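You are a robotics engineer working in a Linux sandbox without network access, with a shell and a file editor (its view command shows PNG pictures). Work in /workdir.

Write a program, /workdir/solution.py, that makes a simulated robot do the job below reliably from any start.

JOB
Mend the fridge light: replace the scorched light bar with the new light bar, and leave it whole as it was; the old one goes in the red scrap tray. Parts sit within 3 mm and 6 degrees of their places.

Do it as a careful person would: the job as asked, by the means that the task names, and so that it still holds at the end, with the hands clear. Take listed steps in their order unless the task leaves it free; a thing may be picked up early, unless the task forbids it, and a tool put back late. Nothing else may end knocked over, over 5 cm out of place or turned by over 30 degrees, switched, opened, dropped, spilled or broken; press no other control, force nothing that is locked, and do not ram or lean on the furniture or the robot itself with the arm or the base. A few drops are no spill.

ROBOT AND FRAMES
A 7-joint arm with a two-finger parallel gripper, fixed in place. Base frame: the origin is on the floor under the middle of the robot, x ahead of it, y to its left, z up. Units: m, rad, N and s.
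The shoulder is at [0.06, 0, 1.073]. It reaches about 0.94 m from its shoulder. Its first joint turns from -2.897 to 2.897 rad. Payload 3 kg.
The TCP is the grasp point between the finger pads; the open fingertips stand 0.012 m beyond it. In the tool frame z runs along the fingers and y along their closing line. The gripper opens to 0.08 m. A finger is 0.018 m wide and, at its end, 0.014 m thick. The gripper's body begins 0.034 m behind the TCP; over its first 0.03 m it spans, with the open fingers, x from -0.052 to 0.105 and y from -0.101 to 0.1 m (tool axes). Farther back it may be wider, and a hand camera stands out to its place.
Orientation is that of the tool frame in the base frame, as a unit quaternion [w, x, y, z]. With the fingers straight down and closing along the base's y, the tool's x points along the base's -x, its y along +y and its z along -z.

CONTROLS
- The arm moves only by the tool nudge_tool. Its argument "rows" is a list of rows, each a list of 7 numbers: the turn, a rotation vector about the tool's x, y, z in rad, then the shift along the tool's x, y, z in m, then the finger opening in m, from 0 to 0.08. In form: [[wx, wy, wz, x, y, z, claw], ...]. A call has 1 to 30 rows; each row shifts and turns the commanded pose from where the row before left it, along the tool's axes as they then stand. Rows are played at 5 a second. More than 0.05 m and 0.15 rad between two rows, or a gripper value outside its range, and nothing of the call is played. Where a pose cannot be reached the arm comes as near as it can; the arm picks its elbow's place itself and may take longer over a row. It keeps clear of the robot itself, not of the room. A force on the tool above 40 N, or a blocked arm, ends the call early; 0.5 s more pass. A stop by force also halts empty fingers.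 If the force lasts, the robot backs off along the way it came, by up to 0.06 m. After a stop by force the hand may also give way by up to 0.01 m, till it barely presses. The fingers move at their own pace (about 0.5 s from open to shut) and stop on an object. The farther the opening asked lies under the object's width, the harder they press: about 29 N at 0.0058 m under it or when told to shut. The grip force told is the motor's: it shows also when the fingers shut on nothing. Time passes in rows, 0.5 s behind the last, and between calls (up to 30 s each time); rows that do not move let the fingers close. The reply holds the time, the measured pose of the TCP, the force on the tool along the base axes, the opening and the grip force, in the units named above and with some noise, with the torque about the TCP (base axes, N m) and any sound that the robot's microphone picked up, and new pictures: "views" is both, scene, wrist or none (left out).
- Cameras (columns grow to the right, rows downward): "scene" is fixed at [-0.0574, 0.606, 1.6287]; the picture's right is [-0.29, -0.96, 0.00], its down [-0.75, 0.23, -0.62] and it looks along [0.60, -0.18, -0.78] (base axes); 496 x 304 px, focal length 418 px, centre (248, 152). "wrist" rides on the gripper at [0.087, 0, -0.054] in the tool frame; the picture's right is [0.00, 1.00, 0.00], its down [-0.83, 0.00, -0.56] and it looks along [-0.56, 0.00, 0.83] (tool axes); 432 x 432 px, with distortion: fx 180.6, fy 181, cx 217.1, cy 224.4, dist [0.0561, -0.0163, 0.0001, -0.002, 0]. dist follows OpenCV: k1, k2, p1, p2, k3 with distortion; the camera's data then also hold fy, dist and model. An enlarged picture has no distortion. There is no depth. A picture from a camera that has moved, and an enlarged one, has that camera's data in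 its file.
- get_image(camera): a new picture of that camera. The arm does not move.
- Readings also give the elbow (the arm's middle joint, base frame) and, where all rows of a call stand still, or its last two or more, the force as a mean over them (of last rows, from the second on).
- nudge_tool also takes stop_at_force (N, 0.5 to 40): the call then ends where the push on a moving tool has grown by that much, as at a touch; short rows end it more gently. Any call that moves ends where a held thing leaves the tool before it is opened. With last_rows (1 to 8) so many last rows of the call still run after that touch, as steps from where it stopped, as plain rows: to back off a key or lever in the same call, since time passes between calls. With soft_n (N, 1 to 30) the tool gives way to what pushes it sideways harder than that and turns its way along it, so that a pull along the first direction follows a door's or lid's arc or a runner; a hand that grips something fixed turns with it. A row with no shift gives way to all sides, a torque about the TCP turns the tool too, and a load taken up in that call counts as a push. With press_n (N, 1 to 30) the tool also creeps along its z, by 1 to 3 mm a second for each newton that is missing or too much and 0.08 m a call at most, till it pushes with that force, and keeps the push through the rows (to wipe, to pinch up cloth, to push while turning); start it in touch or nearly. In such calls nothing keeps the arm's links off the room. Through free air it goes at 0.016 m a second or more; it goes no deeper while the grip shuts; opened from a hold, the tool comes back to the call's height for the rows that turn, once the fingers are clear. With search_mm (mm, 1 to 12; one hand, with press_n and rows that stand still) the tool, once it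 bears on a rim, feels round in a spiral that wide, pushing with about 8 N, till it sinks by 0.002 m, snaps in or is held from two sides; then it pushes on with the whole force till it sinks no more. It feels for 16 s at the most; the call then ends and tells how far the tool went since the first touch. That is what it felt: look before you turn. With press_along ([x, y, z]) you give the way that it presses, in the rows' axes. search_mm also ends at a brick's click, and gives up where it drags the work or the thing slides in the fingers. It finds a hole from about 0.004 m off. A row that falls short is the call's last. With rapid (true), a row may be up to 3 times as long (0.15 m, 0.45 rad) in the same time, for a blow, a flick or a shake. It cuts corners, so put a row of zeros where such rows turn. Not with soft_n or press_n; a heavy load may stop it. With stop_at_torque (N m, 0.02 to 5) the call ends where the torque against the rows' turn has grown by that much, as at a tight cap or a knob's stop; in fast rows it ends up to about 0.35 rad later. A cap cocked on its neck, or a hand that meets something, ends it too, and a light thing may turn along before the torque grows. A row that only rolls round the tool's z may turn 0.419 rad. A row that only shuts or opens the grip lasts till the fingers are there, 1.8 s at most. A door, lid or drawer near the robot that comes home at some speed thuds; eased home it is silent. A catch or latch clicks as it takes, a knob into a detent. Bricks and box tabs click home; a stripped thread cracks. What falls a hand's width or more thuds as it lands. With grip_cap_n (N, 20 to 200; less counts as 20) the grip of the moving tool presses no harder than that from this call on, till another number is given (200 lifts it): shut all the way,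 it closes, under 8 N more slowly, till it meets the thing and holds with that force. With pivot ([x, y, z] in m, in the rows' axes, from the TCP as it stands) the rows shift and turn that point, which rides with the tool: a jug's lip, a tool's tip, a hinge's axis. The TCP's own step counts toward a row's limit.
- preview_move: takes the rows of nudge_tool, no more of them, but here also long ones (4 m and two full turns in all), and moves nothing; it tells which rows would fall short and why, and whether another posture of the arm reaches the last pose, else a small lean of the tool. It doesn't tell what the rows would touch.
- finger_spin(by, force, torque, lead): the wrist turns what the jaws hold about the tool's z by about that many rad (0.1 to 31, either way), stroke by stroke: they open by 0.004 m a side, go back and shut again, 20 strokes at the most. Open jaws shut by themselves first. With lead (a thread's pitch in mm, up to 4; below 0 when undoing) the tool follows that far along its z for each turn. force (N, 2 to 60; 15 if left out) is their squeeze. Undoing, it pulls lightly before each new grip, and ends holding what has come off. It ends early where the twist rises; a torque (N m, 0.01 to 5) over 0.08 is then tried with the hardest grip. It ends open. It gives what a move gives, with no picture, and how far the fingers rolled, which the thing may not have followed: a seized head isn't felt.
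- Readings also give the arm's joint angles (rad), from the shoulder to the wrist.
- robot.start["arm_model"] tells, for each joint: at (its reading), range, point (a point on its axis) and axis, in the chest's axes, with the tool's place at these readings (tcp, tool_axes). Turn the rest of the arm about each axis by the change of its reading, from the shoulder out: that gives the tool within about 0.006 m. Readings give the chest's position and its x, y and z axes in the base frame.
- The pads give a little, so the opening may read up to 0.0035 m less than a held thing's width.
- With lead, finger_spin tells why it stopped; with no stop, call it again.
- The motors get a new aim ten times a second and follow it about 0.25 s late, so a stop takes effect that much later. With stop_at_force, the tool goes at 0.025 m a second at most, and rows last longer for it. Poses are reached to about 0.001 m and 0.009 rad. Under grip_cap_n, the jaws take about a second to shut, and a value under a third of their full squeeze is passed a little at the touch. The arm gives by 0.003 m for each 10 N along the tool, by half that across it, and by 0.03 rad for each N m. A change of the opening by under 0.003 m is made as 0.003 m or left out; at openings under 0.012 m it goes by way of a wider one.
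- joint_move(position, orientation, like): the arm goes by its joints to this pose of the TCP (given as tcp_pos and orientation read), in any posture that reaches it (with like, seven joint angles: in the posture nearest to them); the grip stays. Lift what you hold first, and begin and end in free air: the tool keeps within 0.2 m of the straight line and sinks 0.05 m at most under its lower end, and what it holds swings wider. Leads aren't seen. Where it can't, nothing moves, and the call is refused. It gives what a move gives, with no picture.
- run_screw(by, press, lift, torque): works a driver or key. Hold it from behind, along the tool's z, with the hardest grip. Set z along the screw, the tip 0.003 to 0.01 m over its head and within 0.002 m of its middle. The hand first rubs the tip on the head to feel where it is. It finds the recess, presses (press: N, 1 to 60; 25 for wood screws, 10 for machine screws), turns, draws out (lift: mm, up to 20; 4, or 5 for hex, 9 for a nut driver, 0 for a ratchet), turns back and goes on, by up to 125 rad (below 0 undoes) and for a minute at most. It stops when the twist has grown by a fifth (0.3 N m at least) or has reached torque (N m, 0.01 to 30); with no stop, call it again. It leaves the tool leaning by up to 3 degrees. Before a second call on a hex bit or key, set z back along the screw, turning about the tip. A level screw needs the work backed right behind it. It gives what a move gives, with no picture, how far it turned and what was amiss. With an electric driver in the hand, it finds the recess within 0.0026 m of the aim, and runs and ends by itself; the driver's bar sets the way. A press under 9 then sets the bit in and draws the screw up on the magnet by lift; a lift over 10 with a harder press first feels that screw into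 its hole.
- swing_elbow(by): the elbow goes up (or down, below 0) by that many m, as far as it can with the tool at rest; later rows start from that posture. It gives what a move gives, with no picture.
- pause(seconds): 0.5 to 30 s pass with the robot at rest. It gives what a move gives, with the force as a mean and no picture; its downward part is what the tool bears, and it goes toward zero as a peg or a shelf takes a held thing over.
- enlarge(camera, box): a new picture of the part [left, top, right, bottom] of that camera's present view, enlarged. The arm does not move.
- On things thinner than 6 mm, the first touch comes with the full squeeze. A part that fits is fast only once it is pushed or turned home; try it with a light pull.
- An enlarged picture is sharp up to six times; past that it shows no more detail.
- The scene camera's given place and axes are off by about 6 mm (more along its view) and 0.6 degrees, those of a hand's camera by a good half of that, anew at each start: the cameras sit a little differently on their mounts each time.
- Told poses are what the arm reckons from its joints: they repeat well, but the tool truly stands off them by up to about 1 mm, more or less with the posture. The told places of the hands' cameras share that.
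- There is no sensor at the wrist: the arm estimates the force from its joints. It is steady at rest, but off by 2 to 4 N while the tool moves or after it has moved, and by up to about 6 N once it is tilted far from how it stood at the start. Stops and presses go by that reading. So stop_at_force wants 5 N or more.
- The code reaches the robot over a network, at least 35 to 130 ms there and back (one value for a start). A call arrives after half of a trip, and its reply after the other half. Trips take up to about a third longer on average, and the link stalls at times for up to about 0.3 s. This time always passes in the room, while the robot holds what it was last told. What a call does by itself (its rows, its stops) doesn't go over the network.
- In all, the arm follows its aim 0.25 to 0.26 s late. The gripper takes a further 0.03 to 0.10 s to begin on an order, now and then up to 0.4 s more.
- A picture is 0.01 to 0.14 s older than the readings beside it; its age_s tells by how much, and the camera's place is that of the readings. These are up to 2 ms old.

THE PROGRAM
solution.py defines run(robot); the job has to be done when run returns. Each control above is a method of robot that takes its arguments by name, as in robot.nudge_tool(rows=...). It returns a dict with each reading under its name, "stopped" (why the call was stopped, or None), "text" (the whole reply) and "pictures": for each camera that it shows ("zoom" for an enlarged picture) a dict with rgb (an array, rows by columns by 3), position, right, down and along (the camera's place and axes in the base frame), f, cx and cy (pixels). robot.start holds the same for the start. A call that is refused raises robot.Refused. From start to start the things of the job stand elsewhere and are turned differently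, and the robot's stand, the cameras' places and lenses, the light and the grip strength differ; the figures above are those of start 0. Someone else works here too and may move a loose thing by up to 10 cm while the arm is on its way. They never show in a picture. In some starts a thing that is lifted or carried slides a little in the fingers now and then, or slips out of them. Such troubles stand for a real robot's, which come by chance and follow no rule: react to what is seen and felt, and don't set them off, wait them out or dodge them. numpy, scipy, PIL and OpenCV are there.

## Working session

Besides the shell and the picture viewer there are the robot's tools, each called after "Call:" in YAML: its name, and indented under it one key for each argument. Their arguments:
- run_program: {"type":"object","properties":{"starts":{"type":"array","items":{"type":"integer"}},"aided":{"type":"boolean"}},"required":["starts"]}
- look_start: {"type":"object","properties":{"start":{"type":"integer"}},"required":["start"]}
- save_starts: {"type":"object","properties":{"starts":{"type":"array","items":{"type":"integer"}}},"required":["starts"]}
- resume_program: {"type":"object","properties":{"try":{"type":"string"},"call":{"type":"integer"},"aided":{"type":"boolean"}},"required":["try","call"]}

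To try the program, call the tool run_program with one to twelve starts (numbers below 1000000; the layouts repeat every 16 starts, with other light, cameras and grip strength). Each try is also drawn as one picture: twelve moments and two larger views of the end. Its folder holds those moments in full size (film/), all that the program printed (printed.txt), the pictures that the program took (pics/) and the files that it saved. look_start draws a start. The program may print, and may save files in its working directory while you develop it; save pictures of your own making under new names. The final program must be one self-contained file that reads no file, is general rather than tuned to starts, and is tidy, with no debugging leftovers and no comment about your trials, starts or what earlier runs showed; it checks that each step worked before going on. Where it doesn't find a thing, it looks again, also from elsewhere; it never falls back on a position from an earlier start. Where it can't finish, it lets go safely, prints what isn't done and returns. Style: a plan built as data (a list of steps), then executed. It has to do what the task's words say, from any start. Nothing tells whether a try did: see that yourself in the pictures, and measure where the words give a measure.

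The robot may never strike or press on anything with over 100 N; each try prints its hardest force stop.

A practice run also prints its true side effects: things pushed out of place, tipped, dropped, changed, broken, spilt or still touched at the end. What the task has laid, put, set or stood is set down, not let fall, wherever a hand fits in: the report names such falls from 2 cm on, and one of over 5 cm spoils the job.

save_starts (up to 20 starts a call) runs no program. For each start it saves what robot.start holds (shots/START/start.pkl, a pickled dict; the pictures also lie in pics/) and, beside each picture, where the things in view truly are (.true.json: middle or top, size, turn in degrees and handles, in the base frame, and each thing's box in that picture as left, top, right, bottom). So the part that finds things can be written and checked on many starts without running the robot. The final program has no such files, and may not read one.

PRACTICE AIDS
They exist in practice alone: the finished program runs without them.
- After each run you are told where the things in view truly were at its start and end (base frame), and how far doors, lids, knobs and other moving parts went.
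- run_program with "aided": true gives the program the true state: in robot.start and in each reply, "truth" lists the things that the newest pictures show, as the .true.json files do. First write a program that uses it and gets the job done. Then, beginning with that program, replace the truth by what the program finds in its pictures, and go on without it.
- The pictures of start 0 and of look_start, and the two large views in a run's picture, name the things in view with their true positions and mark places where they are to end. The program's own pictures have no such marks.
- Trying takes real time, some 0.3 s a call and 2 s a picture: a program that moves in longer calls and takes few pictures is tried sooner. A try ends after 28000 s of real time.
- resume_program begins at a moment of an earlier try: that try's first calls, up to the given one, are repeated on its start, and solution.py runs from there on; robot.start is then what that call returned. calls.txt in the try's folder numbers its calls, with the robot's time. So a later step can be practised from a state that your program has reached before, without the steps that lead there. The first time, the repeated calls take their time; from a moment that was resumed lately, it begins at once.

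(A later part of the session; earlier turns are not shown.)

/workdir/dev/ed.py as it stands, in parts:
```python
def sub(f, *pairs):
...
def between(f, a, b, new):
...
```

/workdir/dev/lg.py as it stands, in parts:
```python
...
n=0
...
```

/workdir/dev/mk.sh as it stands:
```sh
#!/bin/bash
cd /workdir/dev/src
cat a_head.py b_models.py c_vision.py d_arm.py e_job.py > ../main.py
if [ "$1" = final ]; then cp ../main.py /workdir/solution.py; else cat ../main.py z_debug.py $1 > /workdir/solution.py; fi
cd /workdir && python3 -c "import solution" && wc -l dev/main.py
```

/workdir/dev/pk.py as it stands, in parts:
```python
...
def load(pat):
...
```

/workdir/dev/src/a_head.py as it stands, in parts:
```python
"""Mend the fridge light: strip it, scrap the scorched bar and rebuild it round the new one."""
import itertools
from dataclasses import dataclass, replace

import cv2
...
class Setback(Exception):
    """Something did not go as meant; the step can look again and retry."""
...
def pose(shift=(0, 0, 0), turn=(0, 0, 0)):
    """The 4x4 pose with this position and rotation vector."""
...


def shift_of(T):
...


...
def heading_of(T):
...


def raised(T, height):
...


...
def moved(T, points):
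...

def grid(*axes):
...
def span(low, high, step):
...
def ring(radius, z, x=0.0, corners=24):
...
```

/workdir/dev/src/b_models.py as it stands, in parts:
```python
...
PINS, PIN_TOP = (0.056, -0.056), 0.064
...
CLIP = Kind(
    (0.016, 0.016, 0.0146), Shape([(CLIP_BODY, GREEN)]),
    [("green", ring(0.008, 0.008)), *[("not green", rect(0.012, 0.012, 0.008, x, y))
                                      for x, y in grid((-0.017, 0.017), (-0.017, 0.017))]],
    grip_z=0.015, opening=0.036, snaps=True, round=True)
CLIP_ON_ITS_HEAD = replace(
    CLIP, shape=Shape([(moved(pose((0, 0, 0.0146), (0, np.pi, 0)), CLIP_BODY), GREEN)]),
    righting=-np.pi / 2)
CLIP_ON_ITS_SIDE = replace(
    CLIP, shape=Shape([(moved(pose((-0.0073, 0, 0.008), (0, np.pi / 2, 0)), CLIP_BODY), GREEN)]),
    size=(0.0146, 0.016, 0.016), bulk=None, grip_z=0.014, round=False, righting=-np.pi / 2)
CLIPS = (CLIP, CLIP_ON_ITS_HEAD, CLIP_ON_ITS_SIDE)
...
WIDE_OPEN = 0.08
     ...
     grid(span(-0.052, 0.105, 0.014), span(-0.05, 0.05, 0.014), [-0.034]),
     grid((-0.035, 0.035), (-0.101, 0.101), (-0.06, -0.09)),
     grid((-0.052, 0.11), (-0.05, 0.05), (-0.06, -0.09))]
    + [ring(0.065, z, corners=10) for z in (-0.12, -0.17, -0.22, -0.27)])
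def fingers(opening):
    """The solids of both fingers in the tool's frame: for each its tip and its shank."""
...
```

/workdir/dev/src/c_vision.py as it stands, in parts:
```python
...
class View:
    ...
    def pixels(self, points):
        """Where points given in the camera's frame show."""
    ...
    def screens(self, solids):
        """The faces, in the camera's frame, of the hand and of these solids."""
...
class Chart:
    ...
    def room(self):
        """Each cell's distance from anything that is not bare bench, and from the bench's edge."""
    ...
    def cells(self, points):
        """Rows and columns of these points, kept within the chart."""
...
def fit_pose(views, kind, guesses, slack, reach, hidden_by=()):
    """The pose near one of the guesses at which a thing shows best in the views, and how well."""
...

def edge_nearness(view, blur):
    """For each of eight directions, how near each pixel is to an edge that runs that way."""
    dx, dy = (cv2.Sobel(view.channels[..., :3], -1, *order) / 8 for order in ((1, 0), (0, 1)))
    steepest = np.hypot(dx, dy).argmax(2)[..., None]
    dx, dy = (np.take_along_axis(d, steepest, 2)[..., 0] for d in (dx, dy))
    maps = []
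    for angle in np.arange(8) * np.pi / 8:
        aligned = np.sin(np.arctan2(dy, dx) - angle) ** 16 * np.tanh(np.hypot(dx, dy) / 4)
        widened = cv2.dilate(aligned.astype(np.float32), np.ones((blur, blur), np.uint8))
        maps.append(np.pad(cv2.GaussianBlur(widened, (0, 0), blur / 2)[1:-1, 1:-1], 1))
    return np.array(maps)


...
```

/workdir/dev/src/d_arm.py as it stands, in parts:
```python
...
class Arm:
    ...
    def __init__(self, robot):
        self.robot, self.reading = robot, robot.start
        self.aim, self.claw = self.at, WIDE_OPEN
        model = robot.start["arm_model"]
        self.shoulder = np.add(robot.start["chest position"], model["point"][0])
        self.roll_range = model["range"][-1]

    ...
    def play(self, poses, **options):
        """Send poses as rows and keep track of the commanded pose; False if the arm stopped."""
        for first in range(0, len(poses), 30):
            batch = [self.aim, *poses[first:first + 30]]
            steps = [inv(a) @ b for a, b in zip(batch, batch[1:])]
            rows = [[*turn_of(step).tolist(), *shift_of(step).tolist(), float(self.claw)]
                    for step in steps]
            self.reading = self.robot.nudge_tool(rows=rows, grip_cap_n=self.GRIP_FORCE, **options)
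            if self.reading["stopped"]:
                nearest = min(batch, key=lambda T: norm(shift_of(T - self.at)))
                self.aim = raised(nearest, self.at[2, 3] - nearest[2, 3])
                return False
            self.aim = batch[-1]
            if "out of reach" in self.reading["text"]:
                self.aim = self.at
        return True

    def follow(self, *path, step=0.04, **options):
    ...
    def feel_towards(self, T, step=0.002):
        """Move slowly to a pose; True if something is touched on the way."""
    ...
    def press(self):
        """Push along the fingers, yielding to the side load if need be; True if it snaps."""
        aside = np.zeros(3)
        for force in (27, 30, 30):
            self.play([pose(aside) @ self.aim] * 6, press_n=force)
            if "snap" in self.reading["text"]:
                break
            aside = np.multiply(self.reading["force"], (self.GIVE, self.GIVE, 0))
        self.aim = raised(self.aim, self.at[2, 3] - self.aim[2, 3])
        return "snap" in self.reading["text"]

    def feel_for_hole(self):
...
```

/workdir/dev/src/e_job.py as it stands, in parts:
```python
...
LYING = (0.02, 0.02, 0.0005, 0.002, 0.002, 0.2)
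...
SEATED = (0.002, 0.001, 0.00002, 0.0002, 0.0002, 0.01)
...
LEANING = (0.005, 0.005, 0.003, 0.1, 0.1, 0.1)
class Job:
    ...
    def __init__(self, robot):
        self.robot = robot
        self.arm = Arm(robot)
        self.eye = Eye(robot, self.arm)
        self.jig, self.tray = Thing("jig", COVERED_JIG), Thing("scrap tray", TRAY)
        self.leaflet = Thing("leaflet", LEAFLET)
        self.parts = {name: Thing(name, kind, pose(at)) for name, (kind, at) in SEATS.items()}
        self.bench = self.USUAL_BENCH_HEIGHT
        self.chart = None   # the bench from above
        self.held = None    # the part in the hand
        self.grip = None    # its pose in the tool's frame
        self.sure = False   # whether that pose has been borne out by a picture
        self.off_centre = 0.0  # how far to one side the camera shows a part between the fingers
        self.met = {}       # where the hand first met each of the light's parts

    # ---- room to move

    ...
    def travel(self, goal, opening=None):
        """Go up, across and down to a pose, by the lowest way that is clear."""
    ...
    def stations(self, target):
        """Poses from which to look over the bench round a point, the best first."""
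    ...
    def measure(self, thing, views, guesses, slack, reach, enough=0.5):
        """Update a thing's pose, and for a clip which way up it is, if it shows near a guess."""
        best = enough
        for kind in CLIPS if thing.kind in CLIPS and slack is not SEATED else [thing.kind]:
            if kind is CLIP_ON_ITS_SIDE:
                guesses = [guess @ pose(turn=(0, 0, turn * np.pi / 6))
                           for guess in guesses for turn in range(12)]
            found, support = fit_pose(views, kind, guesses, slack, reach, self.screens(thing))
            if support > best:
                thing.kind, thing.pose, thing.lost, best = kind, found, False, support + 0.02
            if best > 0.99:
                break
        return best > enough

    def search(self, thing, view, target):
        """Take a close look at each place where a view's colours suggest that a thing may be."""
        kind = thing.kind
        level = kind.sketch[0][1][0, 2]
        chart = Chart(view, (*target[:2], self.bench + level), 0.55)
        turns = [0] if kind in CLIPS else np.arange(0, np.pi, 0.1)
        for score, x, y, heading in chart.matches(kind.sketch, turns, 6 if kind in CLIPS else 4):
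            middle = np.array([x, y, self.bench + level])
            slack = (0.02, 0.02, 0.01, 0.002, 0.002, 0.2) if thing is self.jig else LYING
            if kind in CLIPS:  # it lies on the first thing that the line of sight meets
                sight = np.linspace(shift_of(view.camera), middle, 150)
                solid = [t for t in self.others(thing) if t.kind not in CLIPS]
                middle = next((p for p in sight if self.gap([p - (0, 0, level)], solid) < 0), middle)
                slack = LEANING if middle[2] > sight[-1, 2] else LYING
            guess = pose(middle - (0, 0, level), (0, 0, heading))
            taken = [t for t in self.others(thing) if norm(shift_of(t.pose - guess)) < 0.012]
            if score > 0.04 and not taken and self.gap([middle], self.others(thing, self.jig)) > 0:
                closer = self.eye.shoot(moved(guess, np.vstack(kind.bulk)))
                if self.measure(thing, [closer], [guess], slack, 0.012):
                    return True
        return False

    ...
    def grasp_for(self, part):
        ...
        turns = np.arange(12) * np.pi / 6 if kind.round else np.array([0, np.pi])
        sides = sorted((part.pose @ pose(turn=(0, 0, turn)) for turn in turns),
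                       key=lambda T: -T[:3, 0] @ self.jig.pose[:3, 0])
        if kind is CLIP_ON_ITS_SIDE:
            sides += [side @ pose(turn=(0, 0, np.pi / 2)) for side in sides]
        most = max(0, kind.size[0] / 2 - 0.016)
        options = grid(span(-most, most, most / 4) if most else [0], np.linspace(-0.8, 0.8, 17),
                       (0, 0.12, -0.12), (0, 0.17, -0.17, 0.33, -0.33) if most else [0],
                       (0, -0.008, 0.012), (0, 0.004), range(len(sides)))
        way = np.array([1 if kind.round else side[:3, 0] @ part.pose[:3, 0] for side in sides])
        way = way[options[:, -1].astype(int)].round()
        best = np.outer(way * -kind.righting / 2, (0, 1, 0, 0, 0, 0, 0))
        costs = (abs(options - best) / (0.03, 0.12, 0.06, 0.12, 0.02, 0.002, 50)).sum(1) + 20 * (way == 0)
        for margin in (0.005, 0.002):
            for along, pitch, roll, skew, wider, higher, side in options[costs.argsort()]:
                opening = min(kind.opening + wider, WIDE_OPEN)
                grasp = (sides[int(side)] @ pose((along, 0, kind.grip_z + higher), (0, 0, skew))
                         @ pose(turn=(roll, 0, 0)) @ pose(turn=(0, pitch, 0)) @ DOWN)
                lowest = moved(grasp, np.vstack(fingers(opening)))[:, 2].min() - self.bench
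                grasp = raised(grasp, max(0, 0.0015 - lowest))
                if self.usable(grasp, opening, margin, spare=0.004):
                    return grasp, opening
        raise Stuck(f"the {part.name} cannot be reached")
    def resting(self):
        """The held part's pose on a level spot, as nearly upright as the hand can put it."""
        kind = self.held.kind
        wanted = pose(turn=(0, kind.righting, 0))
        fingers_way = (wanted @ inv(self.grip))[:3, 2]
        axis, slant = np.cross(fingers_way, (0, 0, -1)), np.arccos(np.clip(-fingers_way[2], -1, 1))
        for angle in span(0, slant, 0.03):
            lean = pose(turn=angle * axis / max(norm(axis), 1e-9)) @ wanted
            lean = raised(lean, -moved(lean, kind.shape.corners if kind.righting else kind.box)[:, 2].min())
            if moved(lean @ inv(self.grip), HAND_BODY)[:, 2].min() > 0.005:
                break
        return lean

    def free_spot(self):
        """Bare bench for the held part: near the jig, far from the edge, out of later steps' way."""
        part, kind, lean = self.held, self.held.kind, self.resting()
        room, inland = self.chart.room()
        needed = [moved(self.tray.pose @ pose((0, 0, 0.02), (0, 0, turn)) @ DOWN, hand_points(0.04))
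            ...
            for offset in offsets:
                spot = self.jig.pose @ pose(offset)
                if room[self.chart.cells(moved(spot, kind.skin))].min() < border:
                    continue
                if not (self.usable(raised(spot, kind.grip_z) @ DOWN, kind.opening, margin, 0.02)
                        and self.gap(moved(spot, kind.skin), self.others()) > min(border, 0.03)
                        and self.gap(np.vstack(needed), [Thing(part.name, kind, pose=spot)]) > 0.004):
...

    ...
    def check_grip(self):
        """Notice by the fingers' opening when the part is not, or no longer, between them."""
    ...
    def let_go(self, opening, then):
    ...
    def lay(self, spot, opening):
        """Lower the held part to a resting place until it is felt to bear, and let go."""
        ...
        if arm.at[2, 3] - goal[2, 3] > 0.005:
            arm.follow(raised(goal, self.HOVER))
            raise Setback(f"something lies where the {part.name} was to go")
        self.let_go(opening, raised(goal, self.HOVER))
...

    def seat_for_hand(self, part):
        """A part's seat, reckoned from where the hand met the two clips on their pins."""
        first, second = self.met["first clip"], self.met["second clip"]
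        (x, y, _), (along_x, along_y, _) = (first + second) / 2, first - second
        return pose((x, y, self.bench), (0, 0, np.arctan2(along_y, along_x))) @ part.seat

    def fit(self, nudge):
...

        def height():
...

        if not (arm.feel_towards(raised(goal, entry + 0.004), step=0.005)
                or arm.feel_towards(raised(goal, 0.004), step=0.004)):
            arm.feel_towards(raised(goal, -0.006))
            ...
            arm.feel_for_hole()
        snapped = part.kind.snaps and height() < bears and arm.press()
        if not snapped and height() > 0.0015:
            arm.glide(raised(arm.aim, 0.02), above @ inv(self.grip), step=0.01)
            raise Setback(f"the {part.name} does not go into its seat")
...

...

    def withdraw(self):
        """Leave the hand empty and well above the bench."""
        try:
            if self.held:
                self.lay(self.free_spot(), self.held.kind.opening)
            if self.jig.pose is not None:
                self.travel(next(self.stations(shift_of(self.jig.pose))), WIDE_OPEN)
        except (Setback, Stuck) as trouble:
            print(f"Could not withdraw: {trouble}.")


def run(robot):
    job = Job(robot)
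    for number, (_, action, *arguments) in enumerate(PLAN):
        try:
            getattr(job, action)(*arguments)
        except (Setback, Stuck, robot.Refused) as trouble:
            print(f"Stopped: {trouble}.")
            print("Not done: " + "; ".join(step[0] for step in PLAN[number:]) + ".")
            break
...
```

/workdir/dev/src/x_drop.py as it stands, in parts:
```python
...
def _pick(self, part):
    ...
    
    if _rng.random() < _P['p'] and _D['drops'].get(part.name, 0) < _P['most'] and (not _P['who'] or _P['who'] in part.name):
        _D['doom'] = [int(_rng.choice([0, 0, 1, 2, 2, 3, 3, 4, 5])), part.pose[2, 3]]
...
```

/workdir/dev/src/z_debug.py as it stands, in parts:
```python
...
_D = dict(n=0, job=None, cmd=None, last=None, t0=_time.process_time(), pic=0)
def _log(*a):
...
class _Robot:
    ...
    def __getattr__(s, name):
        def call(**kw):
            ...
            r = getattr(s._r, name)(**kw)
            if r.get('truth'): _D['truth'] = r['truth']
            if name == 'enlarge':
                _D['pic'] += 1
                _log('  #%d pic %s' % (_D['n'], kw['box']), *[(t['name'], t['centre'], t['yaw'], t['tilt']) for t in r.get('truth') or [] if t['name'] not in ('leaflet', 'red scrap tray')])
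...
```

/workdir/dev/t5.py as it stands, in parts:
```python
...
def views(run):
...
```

View /workdir/pics/m1.png

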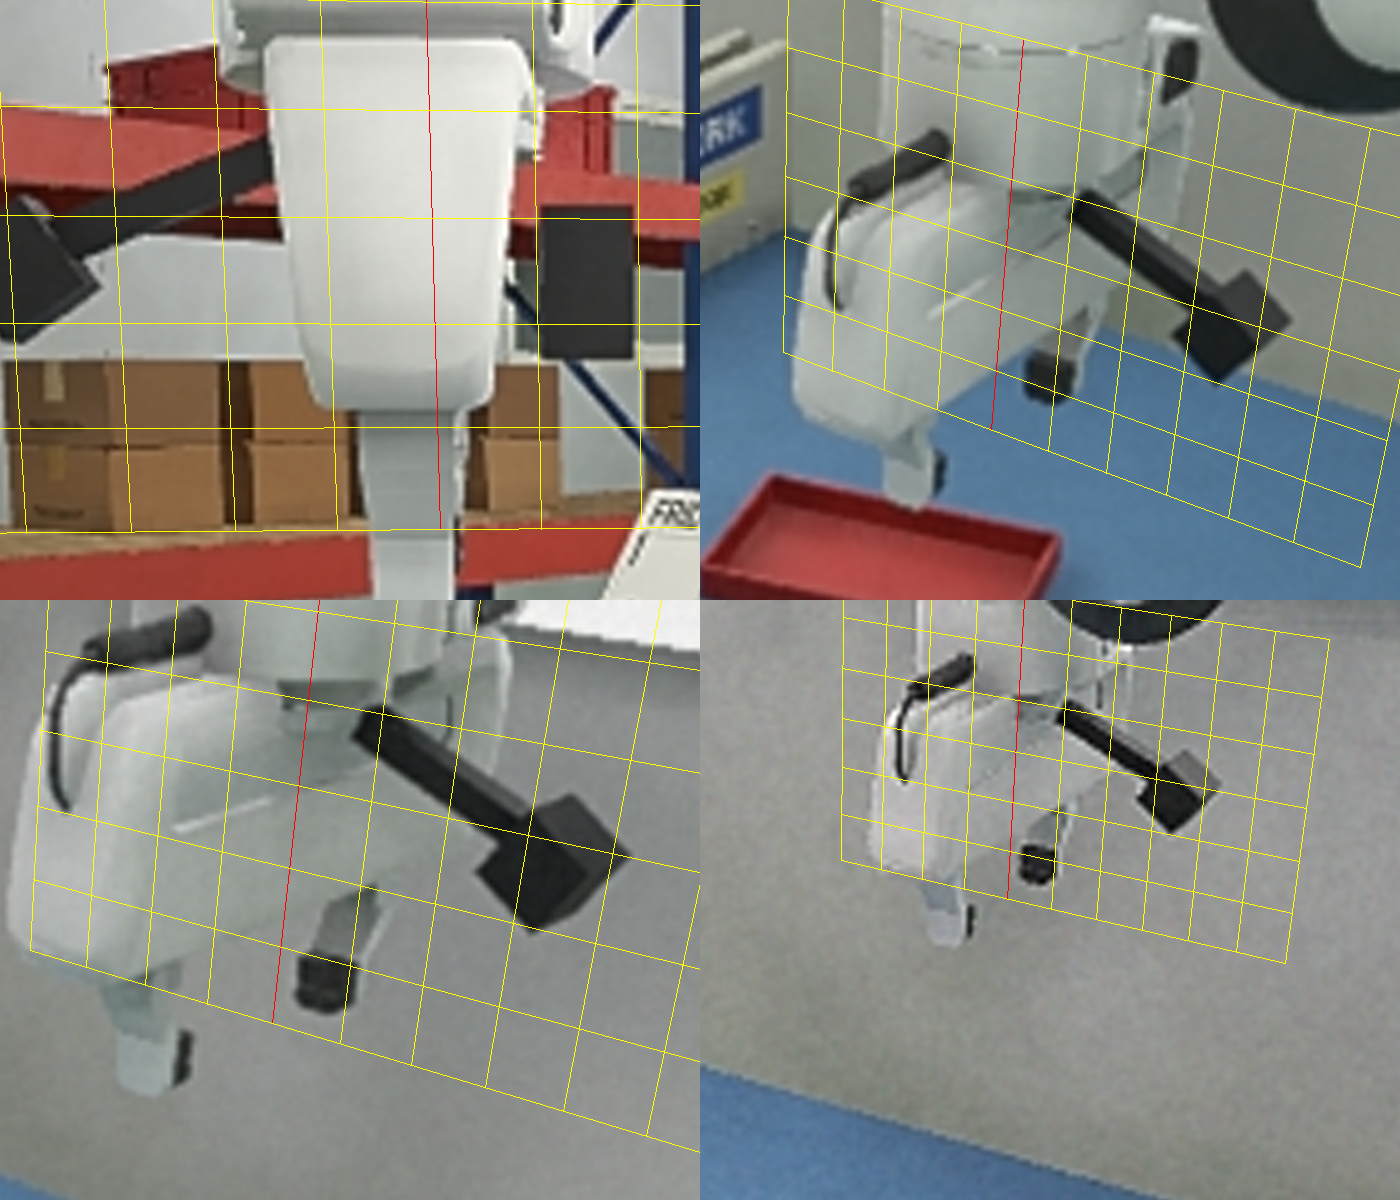

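```bash
cd /workdir && cat dev/ed.py && PYTHONPATH=dev python3 - <<'E'
from ed import *
sub('b_models.py', '''     grid((-0.035, 0.035), (-0.101, 0.101), (-0.06, -0.09)),
     grid((-0.052, 0.11), (-0.05, 0.05), (-0.06, -0.09))]''', '''     grid((-0.03, 0, 0.03), (-0.102, 0.102), span(-0.094, -0.046, 0.012)),
     grid((-0.053, 0.11), span(-0.05, 0.05, 0.017), span(-0.082, -0.046, 0.012))]''')
sub('c_vision.py', '''def edge_nearness(view, blur):''', '''def tell_ends(view, kind, T):
    """A clip's kind and pose, put right by the dark bore that tells its foot from its head."""
    lying = kind is CLIP_ON_ITS_SIDE
    middle = inv(view.camera) @ T @ pose((0, 0, kind.size[2] / 2), (0, lying * np.pi / 2, 0))
    facing = -shift_of(middle) @ middle[:3, 2] / norm(shift_of(middle))
    if abs(facing) < 0.3:
        return kind, T
    rings = [ring(radius, np.sign(facing) * CLIP.size[2] / 2) for radius in (0.0015, 0.0053)]
    at = view.pixels(moved(middle, rings)).astype(np.float32)
    bore, rim = np.median(cv2.remap(view.rgb[..., 1], at, None, cv2.INTER_LINEAR), axis=1)
    foot = bore < 0.75 * rim
    if lying:
        return kind, T @ pose(turn=(0, 0, np.pi * (foot == (facing > 0))))
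    return CLIP_ON_ITS_HEAD if foot else CLIP, T


def edge_nearness(view, blur):''')
between('e_job.py', '''        best = enough
''', '''    def search(self''', '''        loose_clip = thing.kind in CLIPS and slack is not SEATED
        kinds = [thing.kind]
        if loose_clip:
            kinds = [thing.kind if thing.kind.round else CLIP, CLIP_ON_ITS_SIDE]
        best = enough
        for kind in kinds:
            turns = np.arange(12 if kind is CLIP_ON_ITS_SIDE else 1) * np.pi / 6
            starts = [guess @ pose(turn=(0, 0, turn)) for guess in guesses for turn in turns]
            found, support = fit_pose(views, kind, starts, slack, reach, self.screens(thing))
            if support > best:
                kind, found = tell_ends(views[-1], kind, found) if loose_clip else (kind, found)
                thing.kind, thing.pose, thing.lost, best = kind, found, False, support + 0.02
            if best > 0.99:
                break
        return best > enough

''')
sub('e_job.py', '''(0, -0.008, 0.012), (0, 0.004), range(len(sides)))''', '''(0, -0.008, 0.012), (0, 0.003, 0.0055), range(len(sides)))''',
 '''        for margin in (0.005, 0.002):
''', '''        for margin in (0.005, 0.002, 0):
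''',
 '''            lean = raised(lean, -moved(lean, kind.shape.corners if kind.righting else kind.box)[:, 2].min())
''', '''            lean = raised(lean, -moved(lean, underside)[:, 2].min())
''',
 '''        axis, slant = np.cross''', '''        underside = np.vstack([kind.shape.corners if kind.righting else kind.box,
                               moved(inv(self.grip), np.vstack(fingers(kind.opening)))])
        axis, slant = np.cross''',
 '''                spot = self.jig.pose @ pose(offset)
                if room[self.chart.cells(moved(spot, kind.skin))].min() < border:
                    continue
''', '''                spot = self.jig.pose @ pose(offset)
                if (room[self.chart.cells(moved(spot, kind.skin))].min() < border
                        or any(norm(shift_of(spot - bad)) < 0.06 for bad in self.blocked)):
                    continue
''',
 '''        self.met = {}       # where the hand first met each of the light's parts
''', '''        self.met = {}       # where the hand first met each of the light's parts
        self.blocked = []   # resting places that turned out not to be free
''',
 '''            arm.follow(raised(goal, self.HOVER))
            raise Setback(f"something lies''', '''            self.blocked.append(spot)
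            arm.follow(raised(goal, self.HOVER))
            raise Setback(f"something lies''',
 '''        """A part's seat, reckoned from where the hand met the two clips on their pins."""
        first, second = self.met["first clip"], self.met["second clip"]
        (x, y, _), (along_x, along_y, _) = (first + second) / 2, first - second
        return pose((x, y, self.bench), (0, 0, np.arctan2(along_y, along_x))) @ part.seat
''', '''        """A part's seat, brought into line with where the hand met the two clips on their pins."""
        first, second = moved(inv(self.jig.pose), [self.met["first clip"], self.met["second clip"]])
        aside, skew = (first + second)[1] / 2, (first - second)[1] / (PINS[0] - PINS[1])
        return self.jig.pose @ pose((0, aside, 0), (0, 0, skew)) @ part.seat
''',
 '''        if not (arm.feel_towards(raised(goal, entry + 0.004), step=0.005)
''', '''        arm.snapped = False
        if not (arm.feel_towards(raised(goal, entry + 0.004), step=0.005)
''',
 '''        snapped = part.kind.snaps and height() < bears and arm.press()
        if not snapped and height() > 0.0015:
''', '''        if part.kind.snaps and height() < bears:
            arm.press()
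        if not (arm.snapped if part.kind.snaps else height() < bears):
''')
between('e_job.py', '''    def withdraw(self):''', '''def run(robot):''', '''    def withdraw(self):
        """Leave the hand empty and well above the bench."""
        arm = self.arm
        for _ in range(3):
            with suppress(Setback, Stuck):
                if self.held:
                    self.check_grip()
                    self.lay(self.free_spot(), self.held.kind.opening)
        with suppress(Setback):
            if self.held:
                start = arm.aim
                arm.feel_towards(raised(start, self.bench - start[2, 3]), step=0.005)
                self.let_go(self.held.kind.opening, start)
        with suppress(Setback):
            if self.jig.pose is not None:
                self.travel(next(self.stations(shift_of(self.jig.pose))), WIDE_OPEN)


''')
sub('a_head.py', 'import itertools\n', 'import itertools\nfrom contextlib import suppress\n')
sub('d_arm.py', '''        self.aim, self.claw = self.at, WIDE_OPEN
''', '''        self.aim, self.claw = self.at, WIDE_OPEN
        self.snapped = False  # set when a push fit is heard going home
''', '''            if self.reading["stopped"]:
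                nearest''', '''            self.snapped |= "snap" in self.reading["text"]
            if self.reading["stopped"]:
                nearest''',
'''"""Push along the fingers, yielding to the side load if need be; True if it snaps."""''', '''"""Push along the fingers till it snaps, yielding to the side load if need be."""''',
'''            if "snap" in self.reading["text"]:
                break''', '''            if self.snapped:
                break''',
'''        return "snap" in self.reading["text"]
''', '')
E
grep -h "search_mm" runs/01[3-9]*/log.txt | grep -o "\['.*" | sed 's/[-0-9.]\+/N/g' | sort | uniq -c; grep -h "search_mm" runs/019_start*/pics/../log.txt | head -2 | cut -c150-600
python3 - <<'E'
import sys,glob,pickle
sys.path.insert(0,'/workdir/dev')
import subprocess; subprocess.run(['/workdir/dev/mk.sh','x_run.py'])
from pk import *
for f in sorted(glob.glob('/workdir/runs/01[89]*/fit/*CLIP*.pk')):
    d=load(f[len('/workdir/runs/'):-3])
    if d['slack']==LYING or d['slack']==LEANING:
        if d['sup']<0.72: continue
        kind=getattr(M,d['name']); k,T=tell_ends(d['view'],kind,d['T'])
        tr=[t for t in d['truth'] or [] if t['name']=='push clip' and norm(np.array(t['centre'])-T[:3,3])<0.02]
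        nm=[n for n in ('CLIP','CLIP_ON_ITS_HEAD','CLIP_ON_ITS_SIDE') if getattr(M,n) is k][0]
        if tr and (tr[0]['tilt']>5 or nm!='CLIP'): print(f[14:-3], '%.2f'%d['sup'], nm, 'heading %.0f'%np.degrees(heading_of(T)), tr[0]['yaw'], tr[0]['tilt'])
E
```

```text
def sub(f, *pairs):
    p='/workdir/dev/src/'+f; s=open(p).read()
    for a,b in zip(pairs[::2],pairs[1::2]):
        assert s.count(a)==1, (f, s.count(a), a[:80])
        s=s.replace(a,b)
    open(p,'w').write(s)
def between(f, a, b, new):
    p='/workdir/dev/src/'+f; s=open(p).read()
    assert s.count(a)==1, (f, s.count(a), a)
    i=s.index(a); j=s.index(b,i+1) if b else len(s)
    open(p,'w').write(s[:i]+new+s[j:])
     18 ['the tool went since the first touch: [N, N, N]']
ool went since the first touch: [0.0005, -0.0013, 0.0003]']
ed in row 2: it sank and bears again, or is held from t ['the tool went since the first touch: [-0.0001, -0.0009, 0.0001]']
1291 dev/main.py
019_start13/fit/082_29_CLIP_ON_ITS_SIDE 0.74 CLIP_ON_ITS_SIDE heading -120 -49.0 46
019_start13/fit/084_32_CLIP_ON_ITS_SIDE 0.95 CLIP_ON_ITS_SIDE heading -91 -49.0 46
019_start28/fit/075_24_CLIP_ON_ITS_SIDE 1.00 CLIP_ON_ITS_SIDE heading -156 -63.0 87
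019_start28/fit/078_27_CLIP_ON_ITS_SIDE 1.00 CLIP_ON_ITS_SIDE heading -154 -63.0 87
019_start28/fit/088_31_CLIP_ON_ITS_SIDE 1.00 CLIP_ON_ITS_SIDE heading -152 -62.0 87
019_start28/fit/091_34_CLIP_ON_ITS_SIDE 1.00 CLIP_ON_ITS_SIDE heading -153 -62.0 87
019_start28/fit/192_61_CLIP_ON_ITS_SIDE 1.00 CLIP_ON_ITS_SIDE heading 9 100.0 90
019_start28/fit/195_64_CLIP_ON_ITS_SIDE 0.96 CLIP_ON_ITS_SIDE heading 10 100.0 90
019_start34/fit/166_45_CLIP 0.81 CLIP heading -0 178.0 87
019_start34/fit/166_46_CLIP_ON_ITS_HEAD 0.88 CLIP heading -0 178.0 87
019_start34/fit/166_47_CLIP_ON_ITS_SIDE 1.00 CLIP_ON_ITS_SIDE heading 85 178.0 87
019_start34/fit/168_50_CLIP_ON_ITS_SIDE 1.00 CLIP_ON_ITS_SIDE heading 87 178.0 87
019_start34/fit/178_54_CLIP_ON_ITS_SIDE 1.00 CLIP_ON_ITS_SIDE heading -36 47.0 87
019_start34/fit/181_57_CLIP_ON_ITS_SIDE 1.00 CLIP_ON_ITS_SIDE heading -36 47.0 87
019_start35/fit/060_17_CLIP 1.00 CLIP_ON_ITS_HEAD heading -0 90.0 180
019_start35/fit/062_18_CLIP 0.91 CLIP_ON_ITS_HEAD heading -0 90.0 180
019_start35/fit/062_19_CLIP_ON_ITS_HEAD 0.91 CLIP_ON_ITS_HEAD heading 0 90.0 180
019_start35/fit/180_52_CLIP 0.89 CLIP_ON_ITS_HEAD heading 0 90.0 180
019_start35/fit/180_53_CLIP_ON_ITS_HEAD 0.91 CLIP_ON_ITS_HEAD heading 0 90.0 180
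```

```bash
cd /workdir && python3 dev/lg.py 019_start28 74 106 v | grep -vE "matches|LEAFLET|ON_ITS_HEAD|^find|^hunt" | cut -c1-150; echo; python3 dev/lg.py 019_start34 165 192 v | grep -vE "matches|LEAFLET|ON_ITS_HEAD|^find|^hunt" | cut -c1-150
```

```text
    fit CLIP sup 0.40  at 241.7 17.0 0.0 | 0 0 784  moved -1.0 0.3 0.0 | 0 0 0
    fit CLIP_ON_ITS_SIDE sup 1.00  at 241.6 15.8 -0.0 | -0 -0 -1937  moved -1.9 -0.4 -0.0 | -0 -0 -2722
  #76 t142.1 n30  at 241.8 15.6 250.7 | 418 -614 1150  F [0.6, 1.6, -0.4] w35.8/36 g0
  #77 t144.2 n7  at 242.1 15.8 69.5 | 418 -614 1150  F [-0.2, -0.4, -1.3] w35.8/36 g0
    fit CLIP sup 0.38  at 242.0 14.5 -0.1 | -0 -0 -1937  moved 1.1 0.8 -0.1 | 0 -0 0
    fit CLIP_ON_ITS_SIDE sup 1.00  at 242.1 15.1 -0.3 | -0 -0 -1895  moved 0.5 0.8 -0.3 | 0 -0 43
pick second clip
  #79 t145.7 n3  at 242.5 14.8 69.5 | 437 -606 1196  F [-0.1, 0.3, -0.1] w35.8/36 g0
  #80 t148.5 n11 saf6 at 242.2 14.8 16.8 | 435 -609 1196  F [-1.5, 1.2, 0.5] w35.8/36 g0
  #81 t150.3 n5  at 242.3 14.8 16.9 | 435 -607 1196  F [-1.5, 1.3, 0.6] w14.8/0 g40
DROP second clip 242.9 15.0 25.7 | -1 -1 -1895
  #82 t151.8 n4  at 242.3 14.6 55.8 | 435 -607 1196  F [-1.6, 0.1, -0.8] w27.8/28 g0
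  #83 t153.2 n3  at 242.3 14.5 55.7 | 435 -607 1196  F [-1.6, 0.2, -0.8] w0.0/0 g30
!! Setback the arm was stopped on its way
  #84 t154.4 n2  at 242.3 14.6 55.7 | 435 -607 1196  F [-1.6, 0.2, -0.7] w36.0/36 g0
  #85 t161.1 n30  at 259.7 -59.1 359.9 | -1 -14 -703  F [-0.4, 1.4, -1.4] w80.0/80 g0
  #86 t163.5 n9  at 265.7 -83.5 360.4 | 148 185 -1339  F [-1.6, 0.7, -1.2] w80.0/80 g0
    fit CLIP sup 0.02  at 242.3 20.0 0.0 | -0 -0 784  moved -1.6 -0.6 0.0 | -0 0 0
    fit CLIP_ON_ITS_SIDE sup 1.00  at 243.1 18.6 -0.0 | -0 -0 -1869  moved -2.0 -2.1 -0.0 | -0 -0 -2653
  #89 t172.7 n30  at 243.1 18.4 324.1 | 443 -603 1219  F [-1.3, 0.6, 0.8] w35.8/36 g0
  #90 t175.1 n9  at 244.2 18.5 70.0 | 440 -601 1217  F [0.0, -0.4, -1.0] w35.8/36 g0
    fit CLIP sup 0.44  at 243.3 17.4 -0.1 | -0 -0 -1869  moved 1.1 0.5 -0.1 | -0 -0 -0
    fit CLIP_ON_ITS_SIDE sup 1.00  at 243.4 17.8 -0.3 | -0 -0 -1892  moved 0.7 0.6 -0.3 | -0 -0 -24
pick second clip
  #92 t176.7 n3  at 242.9 17.8 69.1 | 434 -605 1201  F [-1.2, -0.1, -0.5] w35.8/36 g0
  #93 t179.5 n11 saf6 at 242.6 18.0 17.5 | 439 -605 1192  F [-1.0, 0.5, -0.9] w35.8/36 g0
  #94 t181.3 n5  at 242.6 18.0 17.5 | 439 -605 1192  F [-1.0, 0.6, -0.9] w14.8/0 g39
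  #95 t182.7 n4  at 243.3 18.0 68.8 | 437 -606 1192  F [0.5, -1.6, -1.2] w14.8/0 g39
   grip 0.1 -0.7 17.8 | 1080 -0 2950
lay
  #96 t188.5 n22  at 165.0 -161.8 67.2 | 0 394 -5  F [-1.7, 0.4, -1.3] w14.8/0 g39
  #97 t191.1 n10 saf6 at 165.2 -161.6 18.8 | 1 386 -2  F [-1.3, 1.8, -0.1] w14.8/0 g38
  #98 t192.7 n7 saf6 at 165.2 -161.4 15.0 | 1 386 -2  F [-0.3, -0.4, 0.1] w14.8/0 g39 stopped in row 5: the force on the tool changed by as much a
  #99 t193.9 n2  at 165.2 -161.4 15.0 | 1 386 -2  F [-0.1, -0.5, -0.1] w35.8/36 g0
  #100 t195.2 n3  at 165.2 -161.6 54.9 | 1 386 -2  F [-1.5, 0.1, -0.8] w35.8/36 g0
  #101 t196.0 n1  at 165.2 -161.6 66.4 | 1 386 -2  F [-1.3, 0.5, -0.5] w35.8/36 g0
    fit CLIP sup 1.00  at 162.4 -160.2 0.5 | 0 0 -3141  moved -13.0 -1.9 0.5 | -0 0 -0
move reflector bench
  #103 t199.2 n11  at -1.0 0.2 125.5 | 0 4 0  F [-1.0, 0.0, -1.4] w80.0/80 g0
    fit JIG sup 1.00  at -0.0 0.2 0.0 | 0 -0 0  moved -0.0 0.2 0.0 | 0 -0 0
    fit REFLECTOR sup 0.75  at 0.1 -0.2 46.0 | -0 0 -0  moved 0.1 -0.1 0.0 | -0 0 -1
pick reflector
  #105 t200.7 n3  at -0.5 -0.5 90.8 | 0 4 0  F [0.2, -0.4, 0.1] w54.0/54 g0
  #106 t202.8 n7 saf6 at -0.9 -1.1 59.9 | 3 -1 0  F [-0.3, 0.8, -0.3] w54.0/54 g0

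    fit CLIP sup 0.81  at -228.8 -136.6 0.0 | -0 0 784  moved -0.1 -1.3 0.0 | -0 0 0
    fit CLIP_ON_ITS_SIDE sup 1.00  at -228.3 -136.9 -0.0 | 0 -0 2272  moved 0.0 -1.9 -0.0 | 0 -0 1488
  #167 t260.8 n17  at -227.9 -136.7 68.7 | -170 -372 -858  F [1.2, 0.1, 0.6] w35.9/36 g0
    fit CLIP sup 0.60  at -228.6 -136.8 -0.2 | 0 -0 2272  moved 0.3 0.2 -0.1 | 0 -0 0
    fit CLIP_ON_ITS_SIDE sup 1.00  at -228.2 -137.1 -0.2 | 0 -0 2305  moved -0.2 0.1 -0.1 | 0 -0 34
pick first clip
  #169 t262.3 n3  at -228.2 -137.3 69.5 | -166 -380 -823  F [0.3, -0.1, 1.3] w35.9/36 g0
  #170 t265.1 n11 saf6 at -228.6 -137.6 16.8 | -166 -380 -823  F [0.3, -1.2, 0.0] w35.9/36 g0
  #171 t266.8 n5  at -228.5 -137.6 16.7 | -166 -380 -823  F [0.3, -1.0, 0.0] w14.7/0 g42
  #172 t268.2 n4  at -227.9 -137.3 68.0 | -166 -380 -823  F [-0.3, 0.5, -1.9] w14.7/0 g43
   grip -0.2 -0.4 16.9 | -629 -0 -3078
lay
DROP first clip -159.0 -152.9 67.0 | 137 -52 2415
  #173 t270.6 n6  at -121.6 -163.0 83.7 | -77 -226 -664  F [0.3, -0.1, 0.8] w27.8/28 g0
  #174 t272.0 n3  at -121.5 -162.8 83.8 | -77 -226 -664  F [0.6, -0.1, 0.7] w0.0/0 g32
!! Setback the arm was stopped on its way
  #175 t273.2 n2  at -121.5 -162.8 83.8 | -77 -226 -664  F [0.4, 0.1, 0.8] w36.1/36 g0
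  #176 t277.0 n16  at -63.1 -240.7 360.3 | 96 202 -917  F [-0.1, 1.9, 1.1] w80.0/80 g0
    fit CLIP sup 0.00  at -154.8 -124.6 0.0 | -0 -0 784  moved 1.7 0.1 0.0 | -0 -0 0
    fit CLIP_ON_ITS_SIDE sup 1.00  at -153.7 -126.2 -0.0 | 0 -0 148  moved 1.3 -1.8 -0.0 | -0 -0 -635
  #179 t285.7 n30  at -154.3 -126.5 68.4 | -590 -49 -2934  F [2.1, 0.8, 0.4] w35.4/36 g0
  #180 t286.7 n2  at -154.4 -126.6 68.6 | -590 -49 -2934  F [2.2, 0.8, 0.3] w35.4/36 g0
    fit CLIP sup 0.61  at -152.5 -126.1 -0.1 | 0 -0 148  moved 1.2 -0.1 -0.1 | 0 -0 0
    fit CLIP_ON_ITS_SIDE sup 1.00  at -153.0 -126.2 -0.1 | 0 -0 161  moved 0.7 -0.2 -0.1 | -0 -0 13
pick first clip
  #182 t288.2 n3  at -153.4 -125.7 68.7 | -590 -53 -2926  F [1.7, 0.8, 0.6] w35.4/36 g0
  #183 t291.0 n11 saf6 at -153.4 -126.4 16.0 | -590 -53 -2926  F [-0.4, 2.3, 0.2] w35.4/36 g0
  #184 t292.7 n5  at -153.2 -126.4 16.0 | -590 -53 -2926  F [-0.4, 2.2, 0.4] w15.0/0 g42
  #185 t294.1 n4  at -153.0 -126.4 68.0 | -590 -53 -2926  F [-0.4, 1.1, -0.2] w15.0/0 g42
   grip -0.3 -0.4 16.1 | 622 -0 3079
lay
  #186 t301.4 n30  at 133.8 27.1 82.5 | 49 330 -293  F [0.1, -0.7, 0.0] w15.0/0 g42
  #187 t303.3 n7  at 148.9 88.4 67.3 | -2 411 -1  F [0.8, 1.5, 0.5] w15.0/0 g42
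  #188 t305.9 n10 saf6 at 149.3 88.3 20.9 | -0 412 -3  F [1.5, 1.5, 1.7] w15.0/0 g42
  #189 t307.5 n7 saf6 at 149.3 88.3 16.1 | -0 412 -3  F [0.6, 1.0, 3.9] w15.0/0 g42 stopped in row 5: the force on the tool changed by as much a
  #190 t308.7 n2  at 149.3 88.3 16.0 | -0 412 -3  F [0.7, 1.5, 3.1] w35.9/36 g0
  #191 t309.8 n3  at 148.0 88.2 55.6 | -0 412 -3  F [-0.2, -0.3, -1.0] w35.9/36 g0
  #192 t310.6 n1  at 150.5 87.6 67.5 | -2 411 -3  F [-0.1, -1.7, -0.2] w35.9/36 g0
```

```bash
cd /workdir && sed -i "s/(not _P\['who'\] or _P\['who'\] in part.name)/(not _P['who'] or any(w in part.name for w in _P['who'].split()))/" dev/src/x_drop.py && PYTHONPATH=dev python3 - <<'E'
from ed import *
sub('z_debug.py', "            if r.get('truth'): _D['truth'] = r['truth']\n", "            if r.get('truth'): _D['truth'] = r['truth']\n            if 'heard' in r.get('text', '') and not _D.get('keys'): _D['keys'] = 1; _log('KEYS', list(r), r.get('heard'))\n")
E
cat > dev/drop.sh <<'E'
#!/bin/bash
# drop.sh p most who
cd /workdir; (cat dev/src/x_drop.py; echo "_P.update(p=$1, most=$2, who='$3')") > dev/src/x_run.py; dev/mk.sh x_run.py
E
chmod +x dev/drop.sh; dev/drop.sh 0.35 1 "cover diffuser reflector bar"
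```

```text
1291 dev/main.py
```

Call:
run_program:
  starts: [0,2,4,5,6,7]
  aided: true

```text
start 0: the program ran to its end; ended at 467 s after 266 calls; force stops 1, the hardest at 40 N; side effects: none; picture: runs/020_start0/film.png
truly, at the start (base frame, m): new light bar middle [0.74, 0.565, 0.746], turned 85.0 degrees; reflector middle [0.414, 0.626, 0.792], turned -45.0 degrees; diffuser middle [0.414, 0.626, 0.802], turned -45.0 degrees; push clip middle [0.374, 0.665, 0.804], turned -45.0 degrees; push clip middle [0.453, 0.586, 0.804], turned -45.0 degrees; light cover middle [0.414, 0.626, 0.795], turned -45.0 degrees; red scrap tray top [0.502, 0.373, 0.744], turned -63.0 degrees; scrap tray middle [0.502, 0.373, 0.752], turned -63.0 degrees
truly, at the end (base frame, m): new light bar middle [0.413, 0.626, 0.78], turned -45.0 degrees; reflector middle [0.414, 0.626, 0.792], turned -45.0 degrees; diffuser middle [0.413, 0.627, 0.802], turned -45.0 degrees; push clip middle [0.374, 0.665, 0.804], turned -48.0 degrees; push clip middle [0.453, 0.586, 0.804], turned -45.0 degrees; light cover middle [0.414, 0.626, 0.795], turned -45.0 degrees; scorched light bar middle [0.502, 0.373, 0.75], turned -63.0 degrees; red scrap tray top [0.503, 0.373, 0.744], turned -63.0 degrees; scrap tray middle [0.503, 0.373, 0.752], turned -63.0 degrees; leaflet middle [0.581, 0.82, 0.873], turned -32.0 degrees
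calls 266 pics 67 ['the arm was stopped on its way', 'the arm was stopped on its way', 'the arm was stopped on its way']

start 2: the program ran to its end; ended at 421 s after 239 calls; force stops 0; side effects: none; picture: runs/020_start2/film.png
truly, at the start (base frame, m): new light bar middle [0.551, 0.542, 0.746], turned 44.0 degrees; reflector middle [0.343, 0.626, 0.792], turned -45.0 degrees; diffuser middle [0.343, 0.626, 0.802], turned -45.0 degrees; push clip middle [0.303, 0.665, 0.804], turned -45.0 degrees; push clip middle [0.383, 0.586, 0.804], turned -45.0 degrees; light cover middle [0.343, 0.626, 0.795], turned -45.0 degrees; scorched light bar middle [0.343, 0.626, 0.78], turned -45.0 degrees; red scrap tray top [0.473, 0.373, 0.744], turned -34.0 degrees; scrap tray middle [0.473, 0.373, 0.752], turned -34.0 degrees
truly, at the end (base frame, m): new light bar middle [0.343, 0.627, 0.78], turned -45.0 degrees; reflector middle [0.344, 0.626, 0.792], turned -45.0 degrees; diffuser middle [0.343, 0.626, 0.802], turned -45.0 degrees; push clip middle [0.303, 0.665, 0.804], turned -57.0 degrees; push clip middle [0.383, 0.586, 0.804], turned -47.0 degrees; light cover middle [0.343, 0.626, 0.795], turned -45.0 degrees; scorched light bar middle [0.473, 0.373, 0.75], turned -34.0 degrees; red scrap tray top [0.473, 0.373, 0.744], turned -34.0 degrees; scrap tray middle [0.473, 0.373, 0.752], turned -34.0 degrees
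calls 239 pics 57 ['the arm was stopped on its way', 'the arm was stopped on its way', 'the arm was stopped on its way', 'the arm was stopped on its way']

start 4: the program ran to its end; ended at 228 s after 125 calls; force stops 0; side effects: none; picture: runs/020_start4/film.png
truly, at the start (base frame, m): new light bar middle [0.63, 0.587, 0.746], turned -90.0 degrees; reflector middle [0.272, 0.697, 0.792], turned -45.0 degrees; diffuser middle [0.272, 0.697, 0.802], turned -45.0 degrees; push clip middle [0.233, 0.736, 0.804], turned -45.0 degrees; push clip middle [0.312, 0.657, 0.804], turned -45.0 degrees; light cover middle [0.272, 0.697, 0.795], turned -45.0 degrees; scorched light bar middle [0.272, 0.697, 0.78], turned -45.0 degrees; red scrap tray top [0.43, 0.522, 0.744], turned 100.0 degrees
truly, at the end (base frame, m): new light bar middle [0.63, 0.587, 0.746], turned -90.0 degrees; reflector middle [0.202, 0.636, 0.746], turned -44.0 degrees; diffuser middle [0.299, 0.51, 0.746], turned -45.0 degrees; push clip middle [0.254, 0.466, 0.747], turned -45.0 degrees; push clip middle [0.069, 0.776, 0.747], turned -46.0 degrees; light cover middle [0.173, 0.598, 0.761], turned -45.0 degrees; scorched light bar middle [0.272, 0.696, 0.78], turned -45.0 degrees; red scrap tray top [0.43, 0.522, 0.744], turned 100.0 degrees; scrap tray middle [0.43, 0.522, 0.752], turned 100.0 degrees
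Stopped: the reflector cannot be reached.
Not done: lift the reflector off; lay the scorched bar in the scrap tray; set the new bar on the pins; put the reflector back; push the second clip home; push the first clip home; put the diffuser back; snap the cover on.
calls 125 pics 46 ['the arm was stopped on its way', 'the arm was stopped on its way', 'the reflector cannot be reached']

start 5: the program ran to its end; ended at 302 s after 185 calls; force stops 1, the hardest at 40 N; side effects: none; picture: runs/020_start5/film.png
truly, at the start (base frame, m): new light bar middle [0.424, 0.517, 0.746], turned -80.0 degrees; reflector middle [0.272, 0.626, 0.792], turned -45.0 degrees; diffuser middle [0.272, 0.626, 0.802], turned -45.0 degrees; push clip middle [0.233, 0.665, 0.804], turned -45.0 degrees; push clip middle [0.312, 0.586, 0.804], turned -45.0 degrees; light cover middle [0.272, 0.626, 0.795], turned -45.0 degrees; scorched light bar middle [0.272, 0.626, 0.78], turned -45.0 degrees; red scrap tray top [0.296, 0.381, 0.744], turned -48.0 degrees; scrap tray middle [0.296, 0.381, 0.752], turned -48.0 degrees
truly, at the end (base frame, m): new light bar middle [0.272, 0.627, 0.78], turned -45.0 degrees; reflector middle [0.272, 0.627, 0.792], turned -45.0 degrees; diffuser middle [0.104, 0.741, 0.746], turned -45.0 degrees; push clip middle [0.484, 0.591, 0.747], turned -45.0 degrees; push clip middle [0.36, 0.484, 0.747], turned -45.0 degrees; light cover middle [0.157, 0.547, 0.761], turned -45.0 degrees; scorched light bar middle [0.296, 0.381, 0.75], turned -48.0 degrees; red scrap tray top [0.296, 0.381, 0.744], turned -48.0 degrees; scrap tray middle [0.296, 0.381, 0.752], turned -48.0 degrees
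Stopped: could not find the reflector.
Not done: put the reflector back; push the second clip home; push the first clip home; put the diffuser back; snap the cover on.
calls 185 pics 56 ['the arm was stopped on its way', 'the arm was stopped on its way', 'could not find the reflector']

start 6: the program ran to its end; ended at 433 s after 227 calls; force stops 0; side effects: none; picture: runs/020_start6/film.png
truly, at the start (base frame, m): new light bar middle [0.557, 0.639, 0.746], turned 151.0 degrees; reflector middle [0.201, 0.697, 0.792], turned -45.0 degrees; diffuser middle [0.201, 0.697, 0.802], turned -45.0 degrees; push clip middle [0.162, 0.736, 0.804], turned -45.0 degrees; push clip middle [0.241, 0.657, 0.804], turned -45.0 degrees; light cover middle [0.201, 0.697, 0.795], turned -45.0 degrees; scorched light bar middle [0.201, 0.697, 0.78], turned -45.0 degrees; red scrap tray top [0.423, 0.481, 0.744], turned 20.0 degrees; scrap tray middle [0.423, 0.481, 0.752], turned 20.0 degrees
truly, at the end (base frame, m): new light bar middle [0.458, 0.598, 0.746], turned -179.0 degrees; reflector middle [-0.01, 0.768, 0.746], turned -45.0 degrees; diffuser middle [0.237, 0.521, 0.746], turned -45.0 degrees; push clip middle [0.352, 0.619, 0.747], turned -44.0 degrees; push clip middle [0.289, 0.556, 0.747], turned -45.0 degrees; light cover middle [0.104, 0.599, 0.761], turned -45.0 degrees; scorched light bar middle [0.423, 0.481, 0.75], turned 20.0 degrees; red scrap tray top [0.423, 0.481, 0.744], turned 20.0 degrees; scrap tray middle [0.423, 0.481, 0.752], turned 20.0 degrees
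Stopped: could not find the new bar.
Not done: set the new bar on the pins; put the reflector back; push the second clip home; push the first clip home; put the diffuser back; snap the cover on.
calls 227 pics 111 ['the arm was stopped on its way', 'the arm was stopped on its way', 'could not find the new bar']

start 7: the program ran to its end; ended at 391 s after 235 calls; force stops 0; side effects: none; picture: runs/020_start7/film.png
truly, at the start (base frame, m): new light bar middle [0.442, 0.546, 0.746], turned -31.0 degrees; reflector middle [0.131, 0.626, 0.792], turned -45.0 degrees; diffuser middle [0.131, 0.626, 0.802], turned -45.0 degrees; push clip middle [0.091, 0.665, 0.804], turned -45.0 degrees; push clip middle [0.17, 0.586, 0.804], turned -45.0 degrees; light cover middle [0.131, 0.626, 0.795], turned -45.0 degrees; scorched light bar middle [0.131, 0.626, 0.78], turned -45.0 degrees; red scrap tray top [0.276, 0.409, 0.744], turned -30.0 degrees; scrap tray middle [0.276, 0.409, 0.752], turned -30.0 degrees
truly, at the end (base frame, m): new light bar middle [0.131, 0.626, 0.78], turned -45.0 degrees; reflector middle [0.131, 0.626, 0.792], turned -45.0 degrees; diffuser middle [0.131, 0.627, 0.802], turned -45.0 degrees; push clip middle [0.091, 0.665, 0.804], turned -46.0 degrees; push clip middle [0.17, 0.586, 0.804], turned -44.0 degrees; light cover middle [0.131, 0.626, 0.795], turned -45.0 degrees; scorched light bar middle [0.277, 0.409, 0.75], turned -30.0 degrees; red scrap tray top [0.276, 0.409, 0.744], turned -30.0 degrees; scrap tray middle [0.276, 0.409, 0.752], turned -30.0 degrees
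calls 235 pics 53 ['the arm was stopped on its way', 'the arm was stopped on its way', 'the arm was stopped on its way']
```

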